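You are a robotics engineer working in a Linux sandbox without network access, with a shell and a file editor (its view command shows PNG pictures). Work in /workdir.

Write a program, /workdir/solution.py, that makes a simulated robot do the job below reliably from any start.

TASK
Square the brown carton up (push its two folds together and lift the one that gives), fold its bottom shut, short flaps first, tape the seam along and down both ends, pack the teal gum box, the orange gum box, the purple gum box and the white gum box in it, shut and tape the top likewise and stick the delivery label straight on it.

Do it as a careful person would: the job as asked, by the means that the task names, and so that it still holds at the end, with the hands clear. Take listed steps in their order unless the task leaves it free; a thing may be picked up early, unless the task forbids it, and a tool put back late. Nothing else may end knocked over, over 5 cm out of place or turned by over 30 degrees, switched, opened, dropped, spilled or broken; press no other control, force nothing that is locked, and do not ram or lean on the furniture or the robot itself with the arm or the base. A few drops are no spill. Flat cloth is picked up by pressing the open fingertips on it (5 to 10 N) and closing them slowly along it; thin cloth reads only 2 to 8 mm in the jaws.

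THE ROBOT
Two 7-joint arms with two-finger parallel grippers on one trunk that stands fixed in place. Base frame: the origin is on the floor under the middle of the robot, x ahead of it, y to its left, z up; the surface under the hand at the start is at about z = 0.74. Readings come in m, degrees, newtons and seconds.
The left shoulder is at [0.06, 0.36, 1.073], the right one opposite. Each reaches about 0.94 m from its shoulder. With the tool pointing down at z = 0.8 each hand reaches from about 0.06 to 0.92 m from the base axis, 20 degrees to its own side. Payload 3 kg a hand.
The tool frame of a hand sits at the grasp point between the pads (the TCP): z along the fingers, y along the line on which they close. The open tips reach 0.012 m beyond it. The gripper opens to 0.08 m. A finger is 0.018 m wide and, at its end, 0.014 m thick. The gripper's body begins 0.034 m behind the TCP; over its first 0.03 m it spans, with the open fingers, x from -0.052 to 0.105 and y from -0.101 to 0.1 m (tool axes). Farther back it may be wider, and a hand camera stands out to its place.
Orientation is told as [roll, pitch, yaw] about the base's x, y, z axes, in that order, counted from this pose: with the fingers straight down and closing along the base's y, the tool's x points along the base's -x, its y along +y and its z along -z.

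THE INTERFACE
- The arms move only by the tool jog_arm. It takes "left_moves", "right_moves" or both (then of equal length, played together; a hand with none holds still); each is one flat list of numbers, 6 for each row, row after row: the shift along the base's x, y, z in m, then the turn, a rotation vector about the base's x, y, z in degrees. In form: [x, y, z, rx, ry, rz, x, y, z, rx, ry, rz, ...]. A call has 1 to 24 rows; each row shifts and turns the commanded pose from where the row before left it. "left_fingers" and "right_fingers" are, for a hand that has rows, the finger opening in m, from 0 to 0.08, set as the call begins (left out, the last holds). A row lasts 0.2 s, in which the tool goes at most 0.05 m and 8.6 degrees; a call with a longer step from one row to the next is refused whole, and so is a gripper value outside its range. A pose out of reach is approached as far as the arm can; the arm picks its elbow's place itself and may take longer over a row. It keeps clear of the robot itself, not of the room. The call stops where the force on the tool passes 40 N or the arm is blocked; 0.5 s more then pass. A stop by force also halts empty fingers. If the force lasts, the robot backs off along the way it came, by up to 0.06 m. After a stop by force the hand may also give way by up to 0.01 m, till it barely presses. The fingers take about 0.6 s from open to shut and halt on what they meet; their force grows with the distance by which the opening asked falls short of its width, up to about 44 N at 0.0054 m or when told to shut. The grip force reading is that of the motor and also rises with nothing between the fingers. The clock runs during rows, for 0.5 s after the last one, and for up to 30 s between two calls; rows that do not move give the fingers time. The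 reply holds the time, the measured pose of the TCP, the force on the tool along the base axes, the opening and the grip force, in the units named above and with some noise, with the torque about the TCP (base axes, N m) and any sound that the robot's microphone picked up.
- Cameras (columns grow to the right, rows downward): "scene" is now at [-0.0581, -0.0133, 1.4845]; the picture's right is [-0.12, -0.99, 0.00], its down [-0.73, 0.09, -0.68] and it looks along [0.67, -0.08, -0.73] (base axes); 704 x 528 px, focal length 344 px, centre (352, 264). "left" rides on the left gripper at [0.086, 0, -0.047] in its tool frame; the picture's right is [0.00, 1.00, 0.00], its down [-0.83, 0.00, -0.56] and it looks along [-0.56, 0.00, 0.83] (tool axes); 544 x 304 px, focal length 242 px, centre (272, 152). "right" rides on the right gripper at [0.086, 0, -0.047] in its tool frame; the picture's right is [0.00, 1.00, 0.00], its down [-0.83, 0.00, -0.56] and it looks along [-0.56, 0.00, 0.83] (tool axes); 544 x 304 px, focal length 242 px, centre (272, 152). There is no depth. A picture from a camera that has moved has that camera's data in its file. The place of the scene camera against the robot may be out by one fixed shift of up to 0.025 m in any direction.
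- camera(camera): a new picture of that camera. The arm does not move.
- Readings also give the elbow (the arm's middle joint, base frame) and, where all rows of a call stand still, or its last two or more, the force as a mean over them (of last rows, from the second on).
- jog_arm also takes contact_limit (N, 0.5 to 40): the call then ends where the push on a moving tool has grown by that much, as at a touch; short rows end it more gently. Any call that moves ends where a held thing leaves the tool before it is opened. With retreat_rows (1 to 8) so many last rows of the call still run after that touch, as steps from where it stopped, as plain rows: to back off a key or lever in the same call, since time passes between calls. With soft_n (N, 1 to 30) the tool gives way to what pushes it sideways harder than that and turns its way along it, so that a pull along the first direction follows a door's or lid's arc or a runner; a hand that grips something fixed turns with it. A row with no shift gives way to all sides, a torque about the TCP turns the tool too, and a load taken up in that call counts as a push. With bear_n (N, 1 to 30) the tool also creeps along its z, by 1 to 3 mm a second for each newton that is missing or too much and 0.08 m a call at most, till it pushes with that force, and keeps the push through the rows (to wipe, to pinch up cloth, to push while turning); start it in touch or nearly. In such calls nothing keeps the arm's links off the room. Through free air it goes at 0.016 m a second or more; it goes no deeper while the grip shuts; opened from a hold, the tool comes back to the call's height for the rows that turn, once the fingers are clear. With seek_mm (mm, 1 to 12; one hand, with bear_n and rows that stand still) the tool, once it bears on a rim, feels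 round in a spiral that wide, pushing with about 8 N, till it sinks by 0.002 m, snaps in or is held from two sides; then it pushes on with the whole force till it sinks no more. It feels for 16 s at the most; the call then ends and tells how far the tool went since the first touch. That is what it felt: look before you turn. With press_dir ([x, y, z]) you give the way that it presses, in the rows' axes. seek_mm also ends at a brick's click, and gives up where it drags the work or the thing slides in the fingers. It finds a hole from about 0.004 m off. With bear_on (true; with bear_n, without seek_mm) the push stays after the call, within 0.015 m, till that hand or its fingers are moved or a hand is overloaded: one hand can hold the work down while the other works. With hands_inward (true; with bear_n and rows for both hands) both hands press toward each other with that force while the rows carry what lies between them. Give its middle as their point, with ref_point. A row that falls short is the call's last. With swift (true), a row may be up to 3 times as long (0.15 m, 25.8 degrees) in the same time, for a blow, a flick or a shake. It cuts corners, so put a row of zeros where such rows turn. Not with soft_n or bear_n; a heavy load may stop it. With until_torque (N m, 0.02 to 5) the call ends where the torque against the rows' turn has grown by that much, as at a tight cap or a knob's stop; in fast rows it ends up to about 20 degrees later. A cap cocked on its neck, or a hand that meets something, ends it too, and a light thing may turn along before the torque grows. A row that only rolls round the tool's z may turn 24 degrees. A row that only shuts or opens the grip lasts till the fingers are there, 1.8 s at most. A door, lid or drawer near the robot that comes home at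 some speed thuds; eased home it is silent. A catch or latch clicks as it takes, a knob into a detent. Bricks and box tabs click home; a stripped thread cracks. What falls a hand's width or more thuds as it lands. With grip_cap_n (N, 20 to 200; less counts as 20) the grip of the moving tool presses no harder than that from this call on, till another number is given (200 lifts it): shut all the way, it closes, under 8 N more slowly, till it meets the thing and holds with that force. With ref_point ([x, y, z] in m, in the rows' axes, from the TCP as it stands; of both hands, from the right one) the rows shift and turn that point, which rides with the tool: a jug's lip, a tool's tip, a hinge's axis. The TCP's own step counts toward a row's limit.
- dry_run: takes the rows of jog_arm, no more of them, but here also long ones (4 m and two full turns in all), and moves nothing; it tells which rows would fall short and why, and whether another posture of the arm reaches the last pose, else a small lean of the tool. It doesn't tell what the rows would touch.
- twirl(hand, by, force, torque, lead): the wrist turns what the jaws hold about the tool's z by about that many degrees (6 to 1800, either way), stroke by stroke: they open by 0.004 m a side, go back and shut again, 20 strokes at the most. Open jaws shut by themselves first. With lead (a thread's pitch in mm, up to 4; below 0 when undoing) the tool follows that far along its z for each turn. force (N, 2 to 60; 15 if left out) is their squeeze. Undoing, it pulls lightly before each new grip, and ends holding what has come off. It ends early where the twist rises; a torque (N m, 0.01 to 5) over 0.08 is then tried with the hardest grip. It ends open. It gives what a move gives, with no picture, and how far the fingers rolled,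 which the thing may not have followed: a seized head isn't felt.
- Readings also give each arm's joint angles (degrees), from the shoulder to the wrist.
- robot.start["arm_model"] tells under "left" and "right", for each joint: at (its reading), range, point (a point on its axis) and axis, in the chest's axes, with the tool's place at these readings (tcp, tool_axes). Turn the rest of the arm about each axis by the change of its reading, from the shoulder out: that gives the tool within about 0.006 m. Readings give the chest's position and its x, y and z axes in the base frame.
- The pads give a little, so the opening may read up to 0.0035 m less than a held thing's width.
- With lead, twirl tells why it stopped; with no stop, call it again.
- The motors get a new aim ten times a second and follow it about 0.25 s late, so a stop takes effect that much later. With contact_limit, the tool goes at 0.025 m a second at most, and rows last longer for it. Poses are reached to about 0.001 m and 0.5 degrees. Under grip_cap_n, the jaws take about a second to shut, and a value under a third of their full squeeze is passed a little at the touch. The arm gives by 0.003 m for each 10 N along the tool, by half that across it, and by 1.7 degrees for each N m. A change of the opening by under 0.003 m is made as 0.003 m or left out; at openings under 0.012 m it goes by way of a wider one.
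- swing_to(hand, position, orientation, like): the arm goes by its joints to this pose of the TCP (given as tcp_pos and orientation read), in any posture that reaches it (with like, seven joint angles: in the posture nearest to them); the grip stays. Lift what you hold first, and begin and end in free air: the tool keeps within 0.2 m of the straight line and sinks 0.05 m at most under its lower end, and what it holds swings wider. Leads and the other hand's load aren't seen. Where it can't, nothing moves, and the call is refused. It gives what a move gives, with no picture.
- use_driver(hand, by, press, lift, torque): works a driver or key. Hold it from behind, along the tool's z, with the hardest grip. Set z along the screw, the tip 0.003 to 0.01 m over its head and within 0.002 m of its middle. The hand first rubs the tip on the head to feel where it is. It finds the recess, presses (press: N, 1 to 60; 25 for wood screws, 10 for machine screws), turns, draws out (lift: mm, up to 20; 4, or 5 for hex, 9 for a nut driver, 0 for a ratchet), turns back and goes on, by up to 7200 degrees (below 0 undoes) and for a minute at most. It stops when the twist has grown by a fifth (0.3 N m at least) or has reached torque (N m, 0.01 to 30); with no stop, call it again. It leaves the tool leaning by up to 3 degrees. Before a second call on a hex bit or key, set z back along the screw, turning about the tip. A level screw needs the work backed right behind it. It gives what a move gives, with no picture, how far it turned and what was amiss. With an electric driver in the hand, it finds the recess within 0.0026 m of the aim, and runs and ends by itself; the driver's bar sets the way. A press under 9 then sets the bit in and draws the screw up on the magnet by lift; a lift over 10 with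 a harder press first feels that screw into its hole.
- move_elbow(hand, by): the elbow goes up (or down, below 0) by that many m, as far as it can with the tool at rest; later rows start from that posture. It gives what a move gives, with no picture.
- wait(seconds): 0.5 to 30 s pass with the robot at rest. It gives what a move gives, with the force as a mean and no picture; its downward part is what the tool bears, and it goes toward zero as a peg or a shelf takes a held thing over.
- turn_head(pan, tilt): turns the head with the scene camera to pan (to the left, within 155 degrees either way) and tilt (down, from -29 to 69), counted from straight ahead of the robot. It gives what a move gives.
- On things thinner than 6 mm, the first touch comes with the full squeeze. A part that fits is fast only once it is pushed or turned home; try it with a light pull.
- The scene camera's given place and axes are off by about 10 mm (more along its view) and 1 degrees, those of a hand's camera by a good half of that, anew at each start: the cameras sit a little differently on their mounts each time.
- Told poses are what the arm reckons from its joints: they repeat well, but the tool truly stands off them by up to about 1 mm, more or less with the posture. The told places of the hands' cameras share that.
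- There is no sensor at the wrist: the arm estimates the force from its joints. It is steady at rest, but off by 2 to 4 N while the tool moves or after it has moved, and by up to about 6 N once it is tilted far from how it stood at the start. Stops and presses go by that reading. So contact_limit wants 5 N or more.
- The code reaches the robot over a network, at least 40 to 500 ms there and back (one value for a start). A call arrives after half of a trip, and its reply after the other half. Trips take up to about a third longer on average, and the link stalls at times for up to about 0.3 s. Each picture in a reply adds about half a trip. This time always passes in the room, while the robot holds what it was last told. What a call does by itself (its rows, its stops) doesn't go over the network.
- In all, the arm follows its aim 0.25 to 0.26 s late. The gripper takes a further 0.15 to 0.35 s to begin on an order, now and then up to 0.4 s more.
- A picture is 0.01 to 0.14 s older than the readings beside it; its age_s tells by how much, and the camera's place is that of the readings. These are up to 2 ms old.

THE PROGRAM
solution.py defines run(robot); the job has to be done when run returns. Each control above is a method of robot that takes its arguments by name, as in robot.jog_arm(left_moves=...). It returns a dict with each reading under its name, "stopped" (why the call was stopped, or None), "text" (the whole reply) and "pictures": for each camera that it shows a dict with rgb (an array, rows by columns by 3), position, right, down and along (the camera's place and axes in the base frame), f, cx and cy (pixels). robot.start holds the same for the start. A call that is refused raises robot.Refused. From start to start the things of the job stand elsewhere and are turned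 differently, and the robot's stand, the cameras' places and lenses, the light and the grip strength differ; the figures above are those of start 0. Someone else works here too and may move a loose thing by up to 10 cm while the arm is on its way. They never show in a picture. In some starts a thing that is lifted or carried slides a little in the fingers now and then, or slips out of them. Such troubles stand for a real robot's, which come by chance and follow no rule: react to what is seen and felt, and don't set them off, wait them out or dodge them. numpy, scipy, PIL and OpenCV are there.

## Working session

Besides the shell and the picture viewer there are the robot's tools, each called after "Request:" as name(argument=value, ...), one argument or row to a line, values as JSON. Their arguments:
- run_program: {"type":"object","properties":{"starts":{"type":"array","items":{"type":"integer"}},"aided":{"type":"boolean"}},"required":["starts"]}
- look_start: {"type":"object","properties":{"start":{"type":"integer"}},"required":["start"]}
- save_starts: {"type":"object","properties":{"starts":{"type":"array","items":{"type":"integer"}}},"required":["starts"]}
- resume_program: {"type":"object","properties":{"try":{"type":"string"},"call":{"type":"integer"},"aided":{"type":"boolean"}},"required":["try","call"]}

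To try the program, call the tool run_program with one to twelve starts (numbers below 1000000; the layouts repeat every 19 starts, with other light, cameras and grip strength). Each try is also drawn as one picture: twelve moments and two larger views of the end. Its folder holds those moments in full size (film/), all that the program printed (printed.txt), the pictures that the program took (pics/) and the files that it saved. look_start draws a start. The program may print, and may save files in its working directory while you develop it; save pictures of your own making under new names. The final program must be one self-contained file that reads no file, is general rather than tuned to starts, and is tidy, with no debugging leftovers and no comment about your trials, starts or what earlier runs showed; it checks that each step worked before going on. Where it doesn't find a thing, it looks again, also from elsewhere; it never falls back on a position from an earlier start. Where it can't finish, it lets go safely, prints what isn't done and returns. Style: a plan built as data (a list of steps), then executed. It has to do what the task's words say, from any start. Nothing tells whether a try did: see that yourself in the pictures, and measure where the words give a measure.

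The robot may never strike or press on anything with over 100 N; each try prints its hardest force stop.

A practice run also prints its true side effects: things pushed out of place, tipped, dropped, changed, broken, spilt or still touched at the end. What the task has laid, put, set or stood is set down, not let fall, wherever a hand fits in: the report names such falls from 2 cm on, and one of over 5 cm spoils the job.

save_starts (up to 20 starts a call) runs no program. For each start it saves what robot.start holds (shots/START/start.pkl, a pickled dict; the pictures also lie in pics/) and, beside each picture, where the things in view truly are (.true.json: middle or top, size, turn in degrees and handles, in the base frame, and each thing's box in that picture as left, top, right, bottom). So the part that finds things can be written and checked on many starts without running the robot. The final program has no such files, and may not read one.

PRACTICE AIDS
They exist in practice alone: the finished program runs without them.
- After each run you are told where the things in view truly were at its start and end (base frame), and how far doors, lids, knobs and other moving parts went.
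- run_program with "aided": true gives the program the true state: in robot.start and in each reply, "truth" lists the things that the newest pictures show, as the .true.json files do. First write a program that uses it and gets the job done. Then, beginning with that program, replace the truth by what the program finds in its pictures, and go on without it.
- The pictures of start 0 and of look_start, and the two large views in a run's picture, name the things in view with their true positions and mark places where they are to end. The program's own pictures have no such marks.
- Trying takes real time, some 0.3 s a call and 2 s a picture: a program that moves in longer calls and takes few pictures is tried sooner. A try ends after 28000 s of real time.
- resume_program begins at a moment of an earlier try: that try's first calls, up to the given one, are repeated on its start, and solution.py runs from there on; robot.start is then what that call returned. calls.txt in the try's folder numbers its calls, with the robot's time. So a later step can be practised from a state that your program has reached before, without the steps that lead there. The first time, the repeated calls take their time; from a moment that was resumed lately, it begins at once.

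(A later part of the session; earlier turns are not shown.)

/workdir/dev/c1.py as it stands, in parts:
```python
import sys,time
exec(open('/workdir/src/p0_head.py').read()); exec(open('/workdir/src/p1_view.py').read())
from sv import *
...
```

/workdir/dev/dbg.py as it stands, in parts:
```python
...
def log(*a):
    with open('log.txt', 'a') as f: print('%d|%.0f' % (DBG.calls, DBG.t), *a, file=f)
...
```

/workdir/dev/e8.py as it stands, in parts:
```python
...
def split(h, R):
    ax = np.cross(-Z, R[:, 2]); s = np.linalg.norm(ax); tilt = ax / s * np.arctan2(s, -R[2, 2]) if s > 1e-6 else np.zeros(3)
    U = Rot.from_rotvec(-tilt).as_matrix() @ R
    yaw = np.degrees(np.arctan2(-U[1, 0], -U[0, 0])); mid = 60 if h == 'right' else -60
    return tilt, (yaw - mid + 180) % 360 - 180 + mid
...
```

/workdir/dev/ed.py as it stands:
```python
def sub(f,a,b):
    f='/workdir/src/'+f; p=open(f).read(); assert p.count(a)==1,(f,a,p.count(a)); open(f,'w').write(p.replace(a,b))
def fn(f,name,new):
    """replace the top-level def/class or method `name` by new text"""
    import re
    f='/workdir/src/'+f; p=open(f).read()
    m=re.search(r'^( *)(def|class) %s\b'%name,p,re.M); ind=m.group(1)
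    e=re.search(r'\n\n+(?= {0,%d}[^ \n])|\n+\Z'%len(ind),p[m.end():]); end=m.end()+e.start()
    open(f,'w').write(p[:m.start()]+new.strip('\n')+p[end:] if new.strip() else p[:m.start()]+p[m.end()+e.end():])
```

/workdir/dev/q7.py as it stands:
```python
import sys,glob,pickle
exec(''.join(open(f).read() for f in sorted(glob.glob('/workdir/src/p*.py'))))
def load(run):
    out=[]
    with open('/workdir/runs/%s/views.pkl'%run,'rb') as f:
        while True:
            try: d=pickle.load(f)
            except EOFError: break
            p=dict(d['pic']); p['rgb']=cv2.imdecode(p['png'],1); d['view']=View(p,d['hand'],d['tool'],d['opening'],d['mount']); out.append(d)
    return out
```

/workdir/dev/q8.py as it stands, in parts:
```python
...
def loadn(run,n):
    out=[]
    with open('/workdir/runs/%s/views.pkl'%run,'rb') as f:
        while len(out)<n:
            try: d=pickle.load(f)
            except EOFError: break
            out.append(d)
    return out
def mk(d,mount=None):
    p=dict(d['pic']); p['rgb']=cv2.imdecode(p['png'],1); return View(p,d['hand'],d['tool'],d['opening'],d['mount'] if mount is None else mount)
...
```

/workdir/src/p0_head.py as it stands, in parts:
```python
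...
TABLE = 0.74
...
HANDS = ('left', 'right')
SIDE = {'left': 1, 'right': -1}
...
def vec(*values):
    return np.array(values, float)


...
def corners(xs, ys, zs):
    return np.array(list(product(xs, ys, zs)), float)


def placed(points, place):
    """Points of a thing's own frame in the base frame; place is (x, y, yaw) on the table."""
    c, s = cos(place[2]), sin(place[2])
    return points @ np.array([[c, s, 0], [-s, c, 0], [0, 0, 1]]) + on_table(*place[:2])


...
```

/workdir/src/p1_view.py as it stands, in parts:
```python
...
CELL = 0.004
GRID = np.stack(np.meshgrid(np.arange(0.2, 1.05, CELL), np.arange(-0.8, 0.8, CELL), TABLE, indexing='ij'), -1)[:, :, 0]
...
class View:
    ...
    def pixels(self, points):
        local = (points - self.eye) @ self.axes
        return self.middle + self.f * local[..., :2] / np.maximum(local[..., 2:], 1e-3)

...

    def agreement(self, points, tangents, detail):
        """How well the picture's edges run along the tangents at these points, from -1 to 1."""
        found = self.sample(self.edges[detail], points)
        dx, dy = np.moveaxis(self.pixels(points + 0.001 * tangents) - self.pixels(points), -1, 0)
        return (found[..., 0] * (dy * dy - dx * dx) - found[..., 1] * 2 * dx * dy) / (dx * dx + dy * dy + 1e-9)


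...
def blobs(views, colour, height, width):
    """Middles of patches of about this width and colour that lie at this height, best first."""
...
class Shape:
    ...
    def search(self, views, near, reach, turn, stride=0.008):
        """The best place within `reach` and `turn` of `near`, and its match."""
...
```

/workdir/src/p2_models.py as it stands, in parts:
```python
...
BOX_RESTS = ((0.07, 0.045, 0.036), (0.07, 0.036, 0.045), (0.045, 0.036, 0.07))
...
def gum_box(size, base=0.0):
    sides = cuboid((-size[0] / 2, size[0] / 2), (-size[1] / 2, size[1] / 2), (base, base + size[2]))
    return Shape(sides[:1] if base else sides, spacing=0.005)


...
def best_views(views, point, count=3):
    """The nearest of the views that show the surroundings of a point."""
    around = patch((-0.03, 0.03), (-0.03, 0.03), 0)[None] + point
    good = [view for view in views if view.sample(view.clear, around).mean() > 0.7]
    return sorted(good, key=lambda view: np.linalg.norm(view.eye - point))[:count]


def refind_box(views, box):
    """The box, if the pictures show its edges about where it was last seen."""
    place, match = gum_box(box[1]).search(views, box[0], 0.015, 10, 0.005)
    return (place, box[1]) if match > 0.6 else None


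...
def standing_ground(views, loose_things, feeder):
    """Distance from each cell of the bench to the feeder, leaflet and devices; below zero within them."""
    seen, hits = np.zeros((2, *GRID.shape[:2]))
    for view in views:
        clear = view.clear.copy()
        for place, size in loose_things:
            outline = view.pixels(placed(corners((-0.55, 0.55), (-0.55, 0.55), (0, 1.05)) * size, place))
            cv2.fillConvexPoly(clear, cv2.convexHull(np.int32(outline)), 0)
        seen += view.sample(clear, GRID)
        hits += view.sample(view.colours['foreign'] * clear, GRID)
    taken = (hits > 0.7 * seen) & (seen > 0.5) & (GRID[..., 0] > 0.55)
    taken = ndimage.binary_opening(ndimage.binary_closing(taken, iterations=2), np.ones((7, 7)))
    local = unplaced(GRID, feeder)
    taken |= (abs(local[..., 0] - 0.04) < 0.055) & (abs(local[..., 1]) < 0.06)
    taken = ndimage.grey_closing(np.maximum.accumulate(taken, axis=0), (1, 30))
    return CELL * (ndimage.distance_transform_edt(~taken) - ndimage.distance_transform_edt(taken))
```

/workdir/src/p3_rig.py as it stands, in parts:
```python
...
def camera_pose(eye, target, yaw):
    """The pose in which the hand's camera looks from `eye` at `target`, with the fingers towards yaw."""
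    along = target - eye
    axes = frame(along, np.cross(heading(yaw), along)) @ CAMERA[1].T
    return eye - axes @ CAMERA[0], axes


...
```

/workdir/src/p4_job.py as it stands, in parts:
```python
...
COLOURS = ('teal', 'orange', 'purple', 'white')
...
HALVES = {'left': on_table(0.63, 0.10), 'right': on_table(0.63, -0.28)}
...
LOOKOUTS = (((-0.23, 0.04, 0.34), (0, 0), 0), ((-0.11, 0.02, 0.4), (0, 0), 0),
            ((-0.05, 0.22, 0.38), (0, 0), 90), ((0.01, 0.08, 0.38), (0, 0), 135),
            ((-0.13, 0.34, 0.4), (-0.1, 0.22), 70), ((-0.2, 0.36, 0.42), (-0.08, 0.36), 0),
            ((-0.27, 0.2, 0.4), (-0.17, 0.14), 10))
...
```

View /workdir/v/m.png

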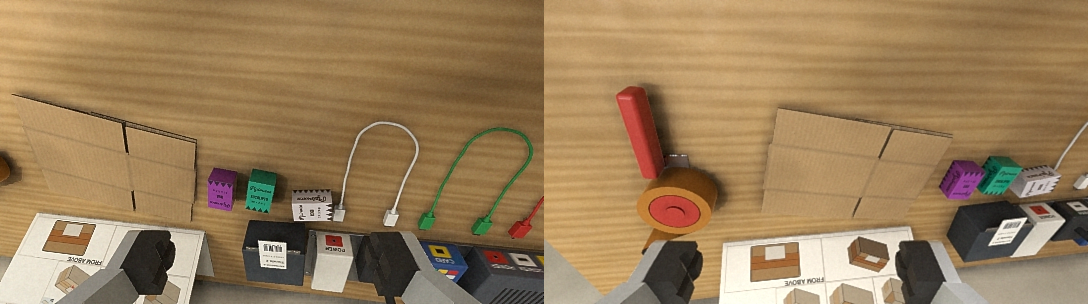

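```bash
cd /workdir/dev; cat > e_tmp.py <<'E'
import pickle,numpy as np
R=pickle.load(open('/tmp/boxstats.pkl','rb'))
# run,colour,n,k,j,nn,match,top,ins,out,dist,place
for colour in ('teal','orange','purple','white'):
  for n in (2,4,8):
    T=[r for r in R if r[1]==colour and r[2]==n and r[10]<.006 and r[4]==0]
    W=[r for r in R if r[1]==colour and r[2]==n and r[10]<.04 and r[4]!=0]
    F=[r for r in R if r[1]==colour and r[2]==n and r[10]>.04 and r[7]>.3]
    if not T: continue
    a=np.array([r[6:10] for r in T]); print(colour,n,'true',len(T),'min',a.min(0).round(2),'med',np.median(a,0).round(2),'max',a.max(0).round(2),'rank',max(r[3] for r in T), 'wrong size max %.2f'%max(r[6] for r in W))
    for r in sorted(F,key=lambda r:-r[6])[:5]: print('      false',r[0],'k',r[3],'size',r[4],'nv',r[5],np.round(r[6:10],2),r[11].round(2))
E
python3 e_tmp.py
```

```text
teal 2 true 24 min [0.57 0.93 0.8  0.  ] med [0.67 1.   0.86 0.  ] max [0.72 1.   0.89 0.  ] rank 0 wrong size max 0.63
      false 056_start26 k 1 size 0 nv 1 [0.43 0.42 0.16 0.  ] [0.75 0.3  4.71]
      false 056_start17 k 2 size 1 nv 1 [0.28 0.67 0.16 0.  ] [  0.66   0.5  -24.61]
      false 060_start36 k 2 size 1 nv 1 [0.27 0.65 0.16 0.  ] [  0.66   0.5  -33.27]
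      false 060_start43 k 1 size 0 nv 1 [0.27 0.6  0.17 0.  ] [  0.76   0.55 -36.99]
      false 060_start36 k 2 size 0 nv 1 [0.26 0.59 0.18 0.  ] [  0.67   0.51 -35.62]
orange 2 true 26 min [0.44 0.   0.81 0.  ] med [0.64 0.99 0.86 0.  ] max [0.73 1.   0.91 0.  ] rank 3 wrong size max 0.64
      false 060_start38 k 2 size 0 nv 1 [0.44 0.56 0.21 0.  ] [  0.77  -0.6  -35.92]
      false 056_start30 k 1 size 0 nv 1 [0.41 0.83 0.41 0.06] [ 0.72 -0.47 55.72]
      false 060_start43 k 1 size 1 nv 1 [0.34 0.66 0.28 0.04] [ 0.63 -0.42 60.86]
      false 060_start42 k 1 size 0 nv 1 [0.34 0.71 0.34 0.06] [ 0.67 -0.42 75.92]
      false 056_start37 k 2 size 0 nv 1 [0.34 0.52 0.26 0.03] [ 0.61 -0.46 61.17]
purple 2 true 24 min [0.57 0.92 0.77 0.  ] med [0.62 0.99 0.79 0.  ] max [0.66 1.   0.84 0.  ] rank 0 wrong size max 0.47
white 2 true 23 min [0.51 0.8  0.44 0.  ] med [0.59 0.92 0.63 0.  ] max [0.7  1.   0.91 0.03] rank 0 wrong size max 0.51
      false 060_start43 k 3 size 0 nv 1 [0.71 0.33 0.1  0.96] [ 0.92 -0.11 50.14]
      false 056_start23 k 2 size 1 nv 1 [0.66 0.34 0.17 0.88] [ 0.93 -0.1  50.85]
      false 056_start21 k 2 size 0 nv 1 [0.65 1.   0.95 0.33] [  0.83  -0.5  -15.71]
      false 060_start43 k 1 size 0 nv 1 [0.57 0.83 0.79 0.  ] [  0.97   0.17 -80.62]
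      false 060_start39 k 1 size 0 nv 1 [0.57 0.82 0.77 0.  ] [  0.98   0.18 -82.99]
white 4 true 24 min [0.5  0.81 0.5  0.  ] med [0.64 0.89 0.63 0.  ] max [0.67 1.   0.91 0.02] rank 0 wrong size max 0.51
      false 056_start21 k 2 size 0 nv 1 [0.65 1.   0.95 0.33] [  0.83  -0.5  -15.7 ]
      false 060_start43 k 1 size 0 nv 1 [0.57 0.83 0.79 0.  ] [  0.97   0.17 -80.62]
      false 060_start39 k 1 size 0 nv 1 [0.57 0.82 0.77 0.  ] [  0.98   0.18 -82.99]
      false 060_start44 k 4 size 2 nv 1 [0.56 1.   0.98 0.51] [ 0.96 -0.1  75.37]
      false 056_start30 k 1 size 0 nv 1 [0.56 0.9  0.78 0.  ] [9.400e-01 7.000e-02 8.689e+01]
white 8 true 24 min [0.58 0.79 0.65 0.  ] med [0.62 0.92 0.76 0.  ] max [0.68 0.98 0.85 0.02] rank 0 wrong size max 0.50
      false 056_start17 k 3 size 1 nv 1 [0.65 1.   0.71 0.26] [  0.79   0.28 -90.27]
      false 056_start17 k 3 size 0 nv 1 [0.61 1.   0.74 0.27] [  0.79   0.28 -90.21]
      false 056_start21 k 1 size 2 nv 2 [0.57 1.   0.94 0.43] [ 0.81 -0.49 80.98]
      false 060_start21 k 1 size 2 nv 2 [0.56 1.   0.94 0.39] [ 0.81 -0.49 77.93]
      false 056_start34 k 3 size 1 nv 3 [0.54 1.   0.56 0.25] [  0.79   0.23 -88.35]
```

```bash
cd /workdir/dev; cat ed.py; cat > e_tmp.py <<'E'
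import re,glob,collections,numpy as np
S=collections.defaultdict(list)
for f in glob.glob('/workdir/runs/056_*/log.txt')+glob.glob('/workdir/runs/060_*/log.txt'):
    for l in open(f):
        if '   sight' in l:
            t=l.split('sight')[1].split('|')[0]
            m=re.findall(r'([a-z0-9 ]+?)(\*?) (-?\d\.\d\d) (\[.*?\])?',t)
            m=[x for x in m if not x[1]]
            w=[x for x in m if x[3]]
            if w:
                o=[float(x[2]) for x in m if not x[3]]
                S[w[0][0].strip()].append((float(w[0][2]),float(w[0][2])-max(o) if o else 9))
for k,v in S.items():
    v=np.array(v); print('%-20s n=%3d match min %.2f med %.2f  lead min %.2f'%(k,len(v),v[:,0].min(),np.median(v[:,0]),v[:,1].min()))
E
python3 e_tmp.py; grep -n "" ../runs/060_start39/trace.txt | tail -8 | cut -c1-200; tail -12 ../runs/060_start39/log.txt | cut -c1-200
```

```text
def sub(f,a,b):
    f='/workdir/src/'+f; p=open(f).read(); assert p.count(a)==1,(f,a,p.count(a)); open(f,'w').write(p.replace(a,b))
def fn(f,name,new):
    """replace the top-level def/class or method `name` by new text"""
    import re
    f='/workdir/src/'+f; p=open(f).read()
    m=re.search(r'^( *)(def|class) %s\b'%name,p,re.M); ind=m.group(1)
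    e=re.search(r'\n\n+(?= {0,%d}[^ \n])|\n+\Z'%len(ind),p[m.end():]); end=m.end()+e.start()
    open(f,'w').write(p[:m.start()]+new.strip('\n')+p[end:] if new.strip() else p[:m.start()]+p[m.end()+e.end():])
flat                 n= 69 match min 0.41 med 0.45  lead min 0.04
square               n= 46 match min 0.41 med 0.47  lead min 0.17
standing             n= 46 match min 0.53 med 0.56  lead min 0.12
short flaps in       n= 92 match min 0.55 med 0.59  lead min 0.10
bottom shut          n= 51 match min 0.55 med 0.60  lead min 0.04
bottom taped         n= 46 match min 0.49 med 0.54  lead min 0.08
on end               n= 46 match min 0.50 med 0.55  lead min 0.13
open                 n= 46 match min 0.57 med 0.60  lead min 0.22
spread               n=237 match min 0.54 med 0.62  lead min 0.13
top short flaps in   n= 46 match min 0.53 med 0.55  lead min 0.18
top shut             n= 46 match min 0.55 med 0.60  lead min 0.09
sealed               n=118 match min 0.26 med 0.52  lead min 0.06
443:525 1178 jog | l [492, -70, 860] F[-1, 0, 2] T[0.0, -0.2, 0.2] w18.2 g0 j6=56 | r [421, -519, 1100] F[-1, -1, 0] T[-0.0, -0.1, -0.0] w79.8 g0 j6=66
444:526 1179 jog | l [492, -70, 857] F[0, 0, 1] T[0.0, -0.1, 0.2] w18.2 g0 j6=55 | r [421, -519, 1100] F[-1, -1, 0] T[-0.0, -0.1, -0.0] w79.8 g0 j6=66
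445:527 1181 jog | l [492, -70, 853] F[0, 0, 1] T[-0.0, -0.2, 0.2] w18.2 g0 j6=55 | r [421, -519, 1100] F[-1, -1, 0] T[-0.0, -0.1, -0.0] w79.8 g0 j6=66
446:528 1182 jog | l [492, -70, 852] F[-1, 2, 8] T[0.1, -0.0, 0.3] w18.5 g1 j6=55 | r [421, -519, 1100] F[-1, -1, 0] T[-0.0, -0.1, -0.0] w79.8 g0 j6=66
447:529 1184 jog | l [492, -70, 852] F[-2, 4, 12] T[0.1, -0.0, 0.3] w18.5 g0 j6=55 | r [421, -519, 1100] F[-1, -1, 0] T[-0.0, -0.1, -0.0] w79.8 g0 j6=66
448:530 1186 jog | l [493, -70, 872] F[0, 1, 0] T[-0.2, -0.1, 0.1] w18.2 g0 j6=57 | r [421, -519, 1100] F[-1, 0, 0] T[-0.0, -0.0, -0.0] w79.8 g0 j6=66
449:531 1187 jog | l [492, -70, 1023] F[0, 1, 0] T[-0.2, 0.1, 0.1] w18.2 g0 j6=70 | r [421, -519, 1100] F[0, 0, 0] T[0.0, 0.1, 0.1] w79.8 g0 j6=66
450:532 1191 jog | l [428, 141, 1118] F[-1, 0, 0] T[0.0, -0.0, 0.0] w79.8 g0 j6=82 | r [427, -142, 1118] F[-2, -2, -1] T[0.2, -0.3, -0.1] w79.8 g0 j6=67
476|1077    seek label [880, 177, 8] err [-0.8  0.   0. ] tilt 0  
533|1191 REFUSED swing_to it found no way there; nothing moved
533|1191    sight | C[0.513, -0.035, 0.79] y5.0 t90 bbf=90 btf=90 bw=93 fbf=90 ftf=90 lbf=90 ltf=90 lw=87 rbf=90 rtf=90 rw=87
535|1191    sight sealed 0.52 [521.5, -99.1, 5.8] | C[0.513, -0.035, 0.79] y5.0 t90 bbf=90 btf=90 bw=93 fbf=90 ftf=90 lbf=90 ltf=90 lw=87 rbf=90 rtf=90 rw=87
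535|1191 END cpu 35
535|1191     teal gum box {'centre': [0.483, -0.103, 0.765], 'yaw': -85.0, 'tilt': 0, 'foot_top_z': [0.747, 0.783]}
535|1191     orange gum box {'centre': [0.564, -0.097, 0.765], 'yaw': -85.0, 'tilt': 0, 'foot_top_z': [0.747, 0.783]}
535|1191     purple gum box {'centre': [0.482, -0.103, 0.801], 'yaw': 95.0, 'tilt': 0, 'foot_top_z': [0.783, 0.819]}
535|1191     white gum box {'centre': [0.561, -0.096, 0.801], 'yaw': 95.0, 'tilt': 0, 'foot_top_z': [0.783, 0.819]}
535|1191     delivery label {'centre': [0.523, -0.067, 0.84], 'yaw': -83.0, 'tilt': 0, 'foot_top_z': [0.84, 0.84]}
535|1191     red tape gun {'centre': [0.6, -0.191, 0.769], 'yaw': -117.0, 'tilt': 0, 'foot_top_z': [0.74, 0.798], 'handles': [[0.627, -0.1, 0.769]]}
535|1191     label feeder {'centre': [0.923, 0.183, 0.777], 'yaw': -82.0, 'tilt': 0, 'foot_top_z': [0.74, 0.815]}
```

```bash
cd /workdir/runs; grep -H -E "sight.*sealed 0\.[23]" 056_*/log.txt 060_*/log.txt | cut -c1-200 | head; grep -H -E "sight.*bottom shut" 056_*/log.txt 060_*/log.txt | sed 's/|.C.*//' | awk '{print}' | grep -E "taped 0.5[0-9] +bottom shut 0.5" | cut -c1-170 | head; grep -n -A22 "== 19" 060_start39/log.txt | cut -c1-170
```

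```text
056_start35/log.txt:391|896    sight sealed 0.28 [527.9, 1.4, 4.5] top shut 0.19  sealed* 0.28 [527.8, 1.4, 4.5] top shut* 0.19  sealed* 0.27 [454.7, -2.3, 93.7] top shut* 0.27  | C[0.521, 0.065, 0.79
056_start35/log.txt:430|982    sight sealed 0.26 [526.3, 1.3, 4.7] top shut 0.20  sealed* 0.26 [526.3, 1.3, 4.7] top shut* 0.20  sealed* 0.27 [454.9, -2.7, 93.3] top shut* 0.26  | C[0.521, 0.065, 0.79
056_start35/log.txt:471|1078    sight sealed 0.26 [526.5, 0.6, 4.7] top shut 0.18  sealed* 0.26 [526.5, 0.7, 4.3] top shut* 0.19  sealed* 0.27 [454.7, -3.0, 93.6] top shut* 0.27  | C[0.521, 0.065, 0.7
056_start21/log.txt:177|381    sight bottom taped 0.50  bottom shut 0.57 [508.2, 0.0, 5.7] 
056_start21/log.txt:357|752    sight bottom taped 0.51  bottom shut 0.55 [502.2, -0.6, 3.7] 
056_start35/log.txt:159|364    sight bottom taped 0.51  bottom shut 0.58 [528.0, 0.1, 5.3] 
060_start38/log.txt:169|389    sight bottom taped 0.51  bottom shut 0.58 [525.4, -1.4, 4.9] 
060_start38/log.txt:180|414    sight bottom taped 0.50  bottom shut 0.58 [525.3, -1.2, 5.0] 
060_start40/log.txt:167|370    sight bottom taped 0.51  bottom shut 0.58 [510.4, -0.8, 4.7] 
060_start41/log.txt:180|439    sight bottom taped 0.52  bottom shut 0.59 [522.1, 1.3, 4.4] 
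060_start43/log.txt:148|351    sight bottom taped 0.52  bottom shut 0.58 [530.0, -1.1, 4.7] 
060_start45/log.txt:150|335    sight bottom taped 0.52  bottom shut 0.59 [526.5, 3.7, 4.7] 
71:379|868 == 19 tape the top
72-379|868    sight sealed 0.43  top shut 0.57 [528.6, 1.0, 5.0] | C[0.521, 0.064, 0.79] y5.0 t90 bbf=90 btf=50 bw=93 fbf=90 ftf=48 lbf=90 ltf=88 lw=87 rbf=90 rtf=88 rw=8
73-428|982   stop: stopped in row 8 (right hand): the held thing left the tool; the commanded pose is now the
74-428|982 TROUBLE stopped in row 8 (right hand): the held thing left the tool; the commanded pose is now the measured one
75-431|988    moved red tape gun [-51. 182.   0.] -> [0.6, -0.191, 0.769] -117.0 0
76-432|988    sight sealed 0.51 [531.5, 0.3, 4.7] top shut 0.32  | C[0.524, 0.064, 0.79] y4.0 t90 bbf=90 btf=90 bw=93 fbf=90 ftf=90 lbf=90 ltf=90 lw=87 rbf=90 rtf=90 rw=8
77-435|994    TAPE [100, 100, 100, 100, 100]
78-435|994 == 20 put the tape gun back
79-440|1004    gun at [603, -143, 243] False 2
80-457|1042    gun at [603, -374, 339] False 2
81-458|1045 == 21 make way to the label
82-460|1045    sight sealed 0.43 [526.6, 1.7, 4.3] | C[0.521, 0.065, 0.79] y4.0 t90 bbf=90 btf=90 bw=93 fbf=90 ftf=90 lbf=90 ltf=90 lw=87 rbf=90 rtf=90 rw=87
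83-473|1072    moved teal gum box [  -7. -101.    0.] -> [0.484, -0.103, 0.765] -85.0 0
84-473|1072    moved orange gum box [  -8. -100.    0.] -> [0.564, -0.097, 0.765] -85.0 0
85-474|1072    sight sealed 0.53 [521.5, -98.9, 5.9] | C[0.514, -0.035, 0.79] y5.0 t90 bbf=90 btf=90 bw=93 fbf=90 ftf=90 lbf=90 ltf=90 lw=87 rbf=90 rtf=90 rw=87
86-474|1072 == 22 stick the label on
87-474|1072    sight sealed 0.53 [521.6, -98.9, 5.9] | C[0.514, -0.035, 0.79] y5.0 t90 bbf=90 btf=90 bw=93 fbf=90 ftf=90 lbf=90 ltf=90 lw=87 rbf=90 rtf=90 rw=87
88-476|1077    seek label [880, 177, 8] err [-0.8  0.   0. ] tilt 0  
89-533|1191 REFUSED swing_to it found no way there; nothing moved
90-533|1191    sight | C[0.513, -0.035, 0.79] y5.0 t90 bbf=90 btf=90 bw=93 fbf=90 ftf=90 lbf=90 ltf=90 lw=87 rbf=90 rtf=90 rw=87
91-535|1191    sight sealed 0.52 [521.5, -99.1, 5.8] | C[0.513, -0.035, 0.79] y5.0 t90 bbf=90 btf=90 bw=93 fbf=90 ftf=90 lbf=90 ltf=90 lw=87 rbf=90 rtf=90 rw=87
92-535|1191 END cpu 35
93-535|1191     teal gum box {'centre': [0.483, -0.103, 0.765], 'yaw': -85.0, 'tilt': 0, 'foot_top_z': [0.747, 0.783]}
```

View /workdir/runs/060_start39/film.png

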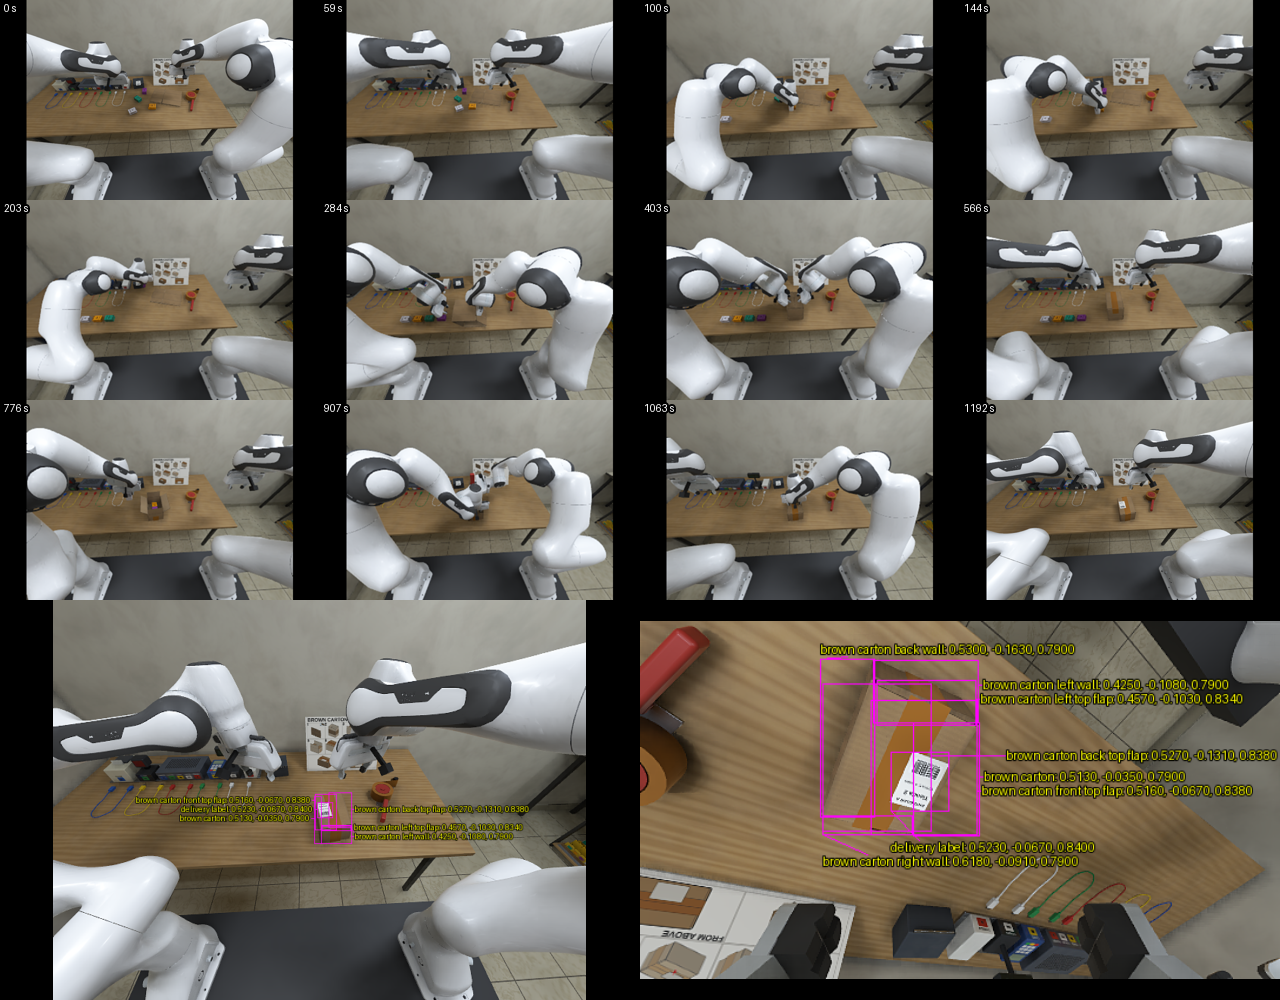

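```bash
cd /workdir/dev; cat > e_tmp.py <<'E'
exec(open('q8.py').read().split("def work")[0])
D=loadn('056_start35',999); D=[d for d in D if d['tag'] in (19,20,21,22)]
print([(d['call'],d['hand'][0],d['tag']) for d in D])
V=[mk(d) for d in D if 380<=d['call']<=391]
ims=[]
for v in V:
    im=v.rgb[...,::-1].copy(); ims.append(im)
rows=[np.hstack(ims[i:i+2]) for i in range(0,len(ims)-1,2)]
cv2.imwrite('/workdir/v/m.png',np.vstack(rows))
E
python3 e_tmp.py; grep -n -A8 "== 19" ../runs/056_start35/log.txt | cut -c1-330
```

```text
[(355, 'r', 19), (386, 'l', 19), (387, 'r', 19), (389, 'l', 19), (390, 'r', 19), (393, 'l', 19), (394, 'r', 19), (397, 'l', 19), (398, 'r', 19), (400, 'l', 19), (401, 'r', 19), (403, 'l', 19), (404, 'r', 19), (406, 'l', 19), (407, 'r', 19), (409, 'l', 19), (410, 'r', 19), (412, 'l', 19), (413, 'r', 19), (415, 'l', 19), (416, 'r', 19), (425, 'l', 19), (426, 'r', 19), (428, 'l', 19), (429, 'r', 19), (432, 'l', 19), (433, 'r', 19), (436, 'l', 19), (437, 'r', 19), (439, 'l', 19), (440, 'r', 19), (442, 'l', 19), (443, 'r', 19), (445, 'l', 19), (446, 'r', 19), (448, 'l', 19), (449, 'r', 19), (451, 'l', 19), (452, 'r', 19), (454, 'l', 19), (455, 'r', 19), (466, 'l', 19), (467, 'r', 19), (469, 'l', 19), (470, 'r', 19), (473, 'l', 19), (474, 'r', 19), (477, 'l', 19), (478, 'r', 19), (480, 'l', 19), (481, 'r', 19), (483, 'l', 19), (484, 'r', 19), (486, 'l', 19), (487, 'r', 19), (489, 'l', 19), (490, 'r', 19), (492, 'l', 19), (493, 'r', 19), (495, 'l', 19), (496, 'r', 19), (509, 'l', 19), (510, 'r', 19), (512, 'l', 19), (513, 'r', 19), (516, 'l', 19), (517, 'r', 19), (531, 'l', 19), (532, 'r', 19), (546, 'l', 19), (547, 'r', 19), (563, 'l', 19), (564, 'r', 19), (567, 'r', 19), (588, 'l', 19), (589, 'r', 19), (592, 'r', 19), (601, 'l', 19), (602, 'r', 19), (604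, 'l', 19), (605, 'r', 19), (608, 'l', 19), (609, 'r', 19), (612, 'r', 19), (625, 'l', 19), (626, 'r', 19), (628, 'l', 19), (629, 'r', 19), (631, 'r', 19), (684, 'r', 19), (686, 'l', 19), (687, 'r', 19), (689, 'l', 19), (690, 'r', 19), (693, 'l', 21), (694, 'r', 21), (707, 'l', 21), (708, 'r', 21), (710, 'l', 22), (759, 'l', 22), (760, 'r', 22)]
67:353|806 == 19 tape the top
68-353|806    sight sealed 0.49  top shut 0.59 [529.3, 1.1, 4.5] | C[0.521, 0.065, 0.79] y4.0 t90 bbf=90 btf=50 bw=93 fbf=90 ftf=48 lbf=90 ltf=88 lw=87 rbf=90 rtf=88 rw=87
69-380|870   stop: stopped in row 13 (right hand): the held thing left the tool; the commanded pose is now th
70-380|870 TROUBLE stopped in row 13 (right hand): the held thing left the tool; the commanded pose is now the measured one
71-386|881    gun in hand [-106.7   24.5  266. ] [-182.3  -32.5  256.7] 0
72-387|881    gun in hand [-106.7   24.5  266. ] [-182.3  -32.5  256.7] 0
73-389|892    gun in hand [  6.8 285.2 197.7] [-88.2 280.2 196.8] 0
74-390|892    gun in hand [  6.8 285.2 197.7] [-88.2 280.2 196.8] 0
75-391|896    sight sealed 0.28 [527.9, 1.4, 4.5] top shut 0.19  sealed* 0.28 [527.8, 1.4, 4.5] top shut* 0.19  sealed* 0.27 [454.7, -2.3, 93.7] top shut* 0.27  | C[0.521, 0.065, 0.79] y4.0 t90 bbf=90 btf=90 bw=93 fbf=90 ftf=90 lbf=90 ltf=90 lw=87 rbf=90 rtf=90 rw=87
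```

View /workdir/v/m.png

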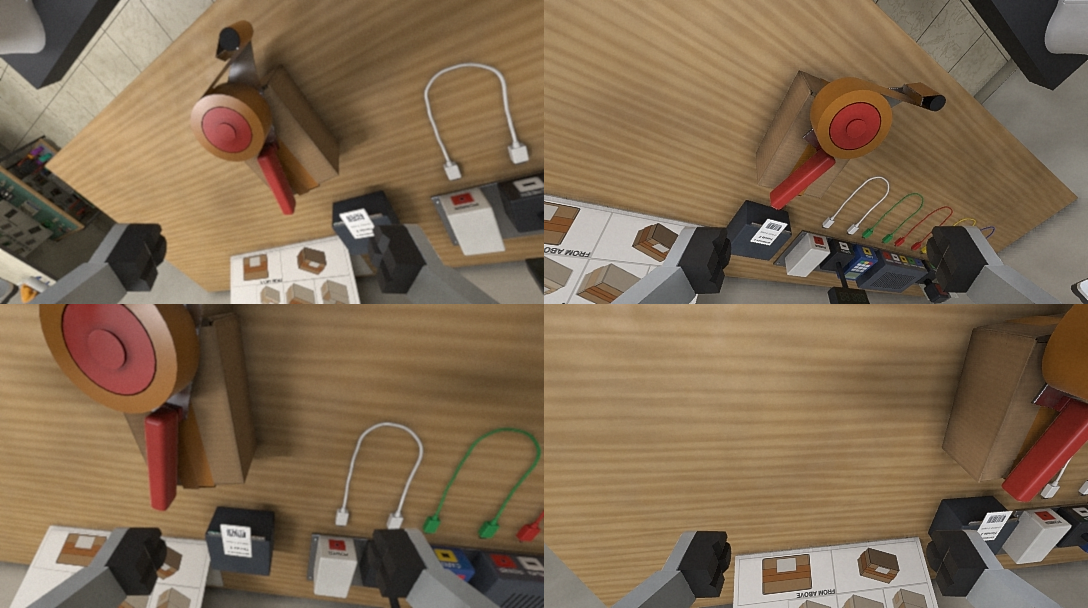

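```bash
cd /workdir/dev; cat > e_tmp.py <<'E'
from ed import *
sub('p1_view.py','''    def agreement(self''','''    def silhouette(self, place, size):
        """The pixels that a block of this size covers when it stands at this place."""
        outline = self.pixels(placed(corners((-0.5, 0.5), (-0.5, 0.5), (0, 1)) * size, place))
        return cv2.fillConvexPoly(np.zeros(self.clear.shape, np.uint8), cv2.convexHull(np.int32(outline)), 1) > 0

    def agreement(self''')
fn('p2_models.py','find_box','''
def stands_out(views, colour, place, size):
    """Whether a box shows this colour and its surroundings do not."""
    shares = []
    for view in views:
        gap = ndimage.distance_transform_edt(~view.silhouette(place, size))
        shares.append([view.colours[colour][part].sum() / max(1, view.clear[part].sum())
                       for part in (gap == 0, (gap > 2) & (gap < 7))])
    inside, around = np.mean(shares, 0)
    return inside > 0.35 and around < 0.18


def find_box(views, colour, skip):
    """Place and size of the gum box of this colour on the bench, or None."""
    for spot in [spot for spot in blobs(views, colour, 0.036, 0.045) if not skip(spot)][:4]:
        near = best_views(views, spot + Z * 0.036)
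        if near:
            fits = [(*gum_box(size).search(near, vec(*spot[:2], 0), 0.025, 90, 0.005), size) for size in BOX_RESTS]
            place, match, size = max(fits, key=itemgetter(1))
            if match > 0.5 and stands_out(near, colour, place, size):
                return place, size
    return None
''')
sub('p2_models.py','''            outline = view.pixels(placed(corners((-0.55, 0.55), (-0.55, 0.55), (0, 1.05)) * size, place))
            cv2.fillConvexPoly(clear, cv2.convexHull(np.int32(outline)), 0)
''','''            clear[view.silhouette(place, np.multiply(size, (1.1, 1.1, 1.05)))] = 0
''')
E
python3 e_tmp.py; cat > q9.py <<'E'
exec(open('q8.py').read().split("def work")[0])
# every scan of every run: does find_box find the truth?
def work(run):
    D=loadn(run,999); st=pickle.load(open('/workdir/runs/%s/state_1.pkl'%run,'rb')); out=[]
    g=st['ground']; room=lambda p: ndimage.map_coordinates(g,((p-GRID[0,0])[:,:2]/CELL).T,order=1,mode='nearest')
    first=[camera_pose(*(HALVES[h]+vec(1,SIDE[h],1)*p for p in (LOOKOUTS[0][0],(*LOOKOUTS[0][1],0))),0)[0] for h in HANDS]
    for i,d in enumerate(D):
        if d['hand']=='left' and np.linalg.norm(d['tool'][0]-first[0])<.005 and d['tag']<17:
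            S=[d]
            for e in D[i+1:]:
                if e['call']-S[-1]['call']>2: break
                S.append(e)
            V=[mk(e,st['mounts'][e['hand']]) for e in S]
            T={t['name']:t for e in S for t in e['truth']}
            for colour in COLOURS if i else ('white',):
                t=T.get(colour+' gum box')
                for n in range(2,len(V)+1,2):
                    r=find_box(V[:n],colour,lambda s: room(s[None])[0]<-.03)
                    if r: break
                err=None if not(r and t) else round(1e3*np.hypot(*(r[0][:2]-t['centre'][:2])))
                if r is None and t is None: continue
                if err is None or err>4 or n>4: out.append((run,d['call'],colour,n,len(V),err,r and (r[0].round(3).tolist(),r[1]),t and (t['centre'],t['tilt'])))
                else: out.append(None)
    return out
if __name__=='__main__':
    runs=[r for r in sorted(os.listdir('/workdir/runs')) if r[:3] in ('056','060')]
    with Pool(2) as p: R=sum(p.map(work,runs),[])
    print(len(R),'cases')
    for r in R:
        if r: print(r)
E
time python3 q9.py
```

```text
160 cases
('056_start21', 179, 'teal', 12, 14, 1, ([0.462, 0.589, 89.546], (0.07, 0.045, 0.036)), ([0.461, 0.59, 0.758], 0))
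('056_start21', 179, 'orange', 12, 14, 2, ([0.461, 0.489, 88.797], (0.07, 0.045, 0.036)), ([0.46, 0.49, 0.758], 0))
('056_start21', 213, 'teal', 12, 14, 1, ([0.462, 0.589, -90.226], (0.07, 0.045, 0.036)), ([0.461, 0.59, 0.758], 0))
('056_start21', 213, 'orange', 12, 14, 2, ([0.461, 0.489, 89.459], (0.07, 0.045, 0.036)), ([0.46, 0.49, 0.758], 0))
('056_start21', 246, 'teal', 12, 14, 1, ([0.462, 0.589, -90.081], (0.07, 0.045, 0.036)), ([0.461, 0.59, 0.758], 0))
('056_start21', 246, 'orange', 12, 14, 2, ([0.461, 0.489, 89.647], (0.07, 0.045, 0.036)), ([0.46, 0.49, 0.758], 0))
('056_start21', 279, 'teal', 12, 14, 1, ([0.462, 0.589, -90.482], (0.07, 0.045, 0.036)), ([0.461, 0.59, 0.758], 0))
('056_start21', 279, 'orange', 12, 14, 2, ([0.461, 0.489, 88.879], (0.07, 0.045, 0.036)), ([0.46, 0.49, 0.758], 0))
('056_start21', 316, 'teal', 2, 2, None, None, ([0.461, 0.59, 0.758], 0))
('056_start21', 316, 'orange', 2, 2, None, None, ([0.46, 0.49, 0.758], 0))
('056_start21', 342, 'teal', 2, 2, None, None, ([0.461, 0.59, 0.758], 0))
('056_start21', 342, 'orange', 2, 2, None, None, ([0.46, 0.49, 0.758], 0))
('056_start21', 359, 'teal', 2, 2, None, None, ([0.461, 0.59, 0.758], 0))
('056_start21', 359, 'orange', 2, 2, None, None, ([0.46, 0.49, 0.758], 0))
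('056_start21', 376, 'teal', 4, 5, 5, ([0.462, 0.585, -90.891], (0.07, 0.045, 0.036)), ([0.461, 0.59, 0.758], 0))
('056_start21', 376, 'orange', 4, 5, None, None, ([0.46, 0.49, 0.758], 0))
('056_start23', 72, 'teal', 2, 2, None, None, ([0.46, 0.49, 0.758], 0))
('056_start23', 72, 'orange', 2, 2, None, None, ([0.46, 0.591, 0.758], 0))
('056_start23', 285, 'teal', 10, 10, 1, ([0.53, 0.524, 91.494], (0.07, 0.045, 0.036)), ([0.53, 0.523, 0.758], 0))
('056_start23', 285, 'orange', 10, 10, None, None, ([0.46, 0.591, 0.758], 0))
('056_start28', 75, 'teal', 2, 2, None, None, ([0.46, 0.59, 0.758], 0))
('056_start28', 75, 'orange', 2, 2, None, None, ([0.46, 0.489, 0.758], 0))
('056_start30', 3, 'white', 6, 8, 4, ([0.763, 0.07, -52.18], (0.07, 0.045, 0.036)), ([0.766, 0.068, 0.758], 0))
('056_start34', 90, 'teal', 2, 2, None, None, ([0.46, 0.591, 0.758], 0))
('056_start34', 90, 'orange', 2, 2, None, None, ([0.46, 0.49, 0.758], 0))
('056_start34', 247, 'teal', 2, 2, None, None, ([0.46, 0.591, 0.758], 0))
('056_start34', 247, 'orange', 2, 2, None, None, ([0.46, 0.49, 0.758], 0))
('056_start34', 263, 'teal', 4, 4, None, None, ([0.46, 0.591, 0.758], 0))
('056_start34', 263, 'orange', 4, 4, None, None, ([0.46, 0.49, 0.758], 0))
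('056_start37', 94, 'orange', 2, 2, None, None, ([0.461, 0.591, 0.758], 0))
('056_start37', 94, 'white', 2, 2, None, None, ([0.46, 0.49, 0.758], 0))
('060_start21', 214, 'teal', 2, 2, None, None, ([0.461, 0.591, 0.758], 0))
('060_start21', 214, 'orange', 2, 2, None, None, ([0.46, 0.489, 0.758], 0))
('060_start21', 228, 'teal', 2, 2, None, None, ([0.461, 0.591, 0.758], 0))
('060_start21', 228, 'orange', 2, 2, None, None, ([0.46, 0.489, 0.758], 0))
('060_start21', 245, 'teal', 6, 6, None, None, ([0.461, 0.591, 0.758], 0))
('060_start21', 245, 'orange', 4, 6, 29, ([0.461, 0.46, 90.988], (0.07, 0.045, 0.036)), ([0.46, 0.489, 0.758], 0))
('060_start21', 353, 'teal', 6, 6, None, None, ([0.475, -0.004, 0.765], 0))
('060_start21', 353, 'orange', 6, 6, None, None, ([0.555, 0.001, 0.765], 0))
('060_start21', 353, 'purple', 6, 6, None, None, ([0.474, -0.003, 0.801], 0))
('060_start21', 353, 'white', 6, 6, None, None, ([0.396, 0.359, 0.758], 0))
('060_start21', 381, 'teal', 8, 8, None, None, ([0.475, -0.004, 0.765], 0))
('060_start21', 381, 'orange', 8, 8, 3, ([0.557, -0.001, 4.557], (0.07, 0.045, 0.036)), ([0.555, 0.001, 0.765], 0))
('060_start21', 381, 'purple', 8, 8, None, None, ([0.474, -0.003, 0.801], 0))
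('060_start21', 381, 'white', 8, 8, 2, ([0.398, 0.359, -87.472], (0.07, 0.045, 0.036)), ([0.396, 0.359, 0.758], 0))
('060_start36', 269, 'orange', 2, 2, None, None, ([0.461, 0.491, 0.758], 0))
('060_start36', 284, 'orange', 2, 2, None, None, ([0.461, 0.491, 0.758], 0))
('060_start36', 284, 'white', 2, 2, None, None, ([0.46, 0.389, 0.758], 0))
('060_start38', 60, 'teal', 2, 2, None, None, ([0.461, 0.591, 0.758], 0))
('060_start38', 60, 'orange', 2, 2, None, None, ([0.46, 0.49, 0.758], 0))
('060_start38', 77, 'teal', 2, 2, None, None, ([0.461, 0.591, 0.758], 0))
('060_start38', 77, 'orange', 2, 2, None, None, ([0.46, 0.49, 0.758], 0))
('060_start38', 182, 'teal', 2, 2, None, None, ([0.461, 0.591, 0.758], 0))
('060_start38', 182, 'orange', 2, 2, None, None, ([0.46, 0.49, 0.758], 0))
('060_start38', 198, 'teal', 4, 5, None, None, ([0.461, 0.591, 0.758], 0))
('060_start38', 198, 'orange', 4, 5, None, None, ([0.46, 0.49, 0.758], 0))
('060_start39', 58, 'white', 2, 2, None, None, ([0.461, 0.589, 0.758], 0))
('060_start41', 74, 'teal', 2, 2, None, None, ([0.46, 0.589, 0.758], 0))
('060_start41', 74, 'orange', 2, 2, None, None, ([0.46, 0.49, 0.758], 0))
('060_start41', 74, 'white', 2, 2, None, None, ([0.46, 0.391, 0.758], 0))
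('060_start42', 73, 'teal', 2, 2, None, None, ([0.46, 0.49, 0.758], 0))
('060_start42', 73, 'orange', 2, 2, None, None, ([0.46, 0.59, 0.758], 0))
('060_start42', 73, 'white', 2, 2, None, None, ([0.46, 0.39, 0.758], 0))
('060_start43', 271, 'teal', 12, 12, 3, ([0.457, 0.655, -90.358], (0.07, 0.045, 0.036)), ([0.456, 0.658, 0.758], 0))
('060_start43', 271, 'orange', 4, 12, 35, ([0.46, 0.456, -90.356], (0.07, 0.045, 0.036)), ([0.46, 0.491, 0.758], 0))
('060_start44', 46, 'orange', 2, 2, None, None, ([0.461, 0.591, 0.758], 0))
('060_start44', 46, 'white', 2, 2, None, None, ([0.732, 0.178, 0.758], 0))
real	2m23.340s
user	4m23.612s
sys	0m1.224s
```

```bash
cd /workdir/dev; cat > q10.py <<'E'
exec(open('q8.py').read().split("def work")[0])
# close-ups: refind match and find_box on a single view
def work(run):
    D=loadn(run,999); st=pickle.load(open('/workdir/runs/%s/state_1.pkl'%run,'rb')); out=[]
    g=st['ground']; room=lambda p: ndimage.map_coordinates(g,((p-GRID[0,0])[:,:2]/CELL).T,order=1,mode='nearest')
    for d in D:
        if d['tag'] in (1,13,14,15,16) and d['tool'][0][2]<TABLE+.2:
            v=mk(d); aim=d['tool'][0]+d['tool'][1][:,2]*.13
            for t in d['truth']:
                if 'gum' in t['name'] and t['centre'][2]<.78:
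                    dist=np.hypot(*(aim-t['centre'])[:2])
                    if dist>.125: continue
                    colour=t['name'].split()[0]
                    m=gum_box(BOX_RESTS[0]).search([v],vec(*t['centre'][:2],t['yaw']+90),.015,10,.005)[1] if dist<.02 else None
                    r=find_box([v],colour,lambda s: room(s[None])[0]<-.03)
                    out.append((run,d['call'],colour,dist,m,None if r is None else np.hypot(*(r[0][:2]-t['centre'][:2])),r and BOX_RESTS.index(r[1]),t['tilt']))
    return out
if __name__=='__main__':
    runs=[r for r in sorted(os.listdir('/workdir/runs')) if r[:3] in ('060',)]+['056_start21','056_start23','056_start28','056_start34','056_start37']
    with Pool(2) as p: R=sum(p.map(work,runs),[])
    for c in COLOURS:
        m=[r[4] for r in R if r[2]==c and r[4]]; print(c,len(m),np.round(np.percentile(m,[0,5,50]),2))
    N=[r for r in R if r[3]<.02]; F=[r for r in R if r[3]>=.02]
    for S in (N,F): print(len(S),'none',sum(r[5] is None for r in S),'good',sum(r[5] is not None and r[5]<.005 and r[6]==0 for r in S))
    for r in R:
        if r[5] is not None and (r[5]>.005 or r[6]): print(r[:3],np.round(r[3],3),np.round(r[5],3),r[6:])
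E
time python3 q10.py
```

```text
teal 62 [0.76 0.76 0.81]
orange 52 [0.73 0.75 0.8 ]
purple 53 [0.73 0.74 0.8 ]
white 53 [0.57 0.67 0.77]
220 none 11 good 209
159 none 73 good 79
('060_start21', 40, 'teal') 0.101 0.008 (2, 0)
('060_start21', 54, 'orange') 0.099 0.023 (2, 0)
('060_start43', 267, 'teal') 0.069 0.004 (2, 0)
('060_start46', 54, 'orange') 0.1 0.902 (1, 0)
('056_start21', 51, 'teal') 0.101 0.008 (2, 0)
('056_start21', 65, 'orange') 0.1 0.026 (2, 0)
('056_start28', 40, 'teal') 0.1 0.032 (2, 0)
real	1m26.982s
user	2m39.068s
sys	0m0.492s
```

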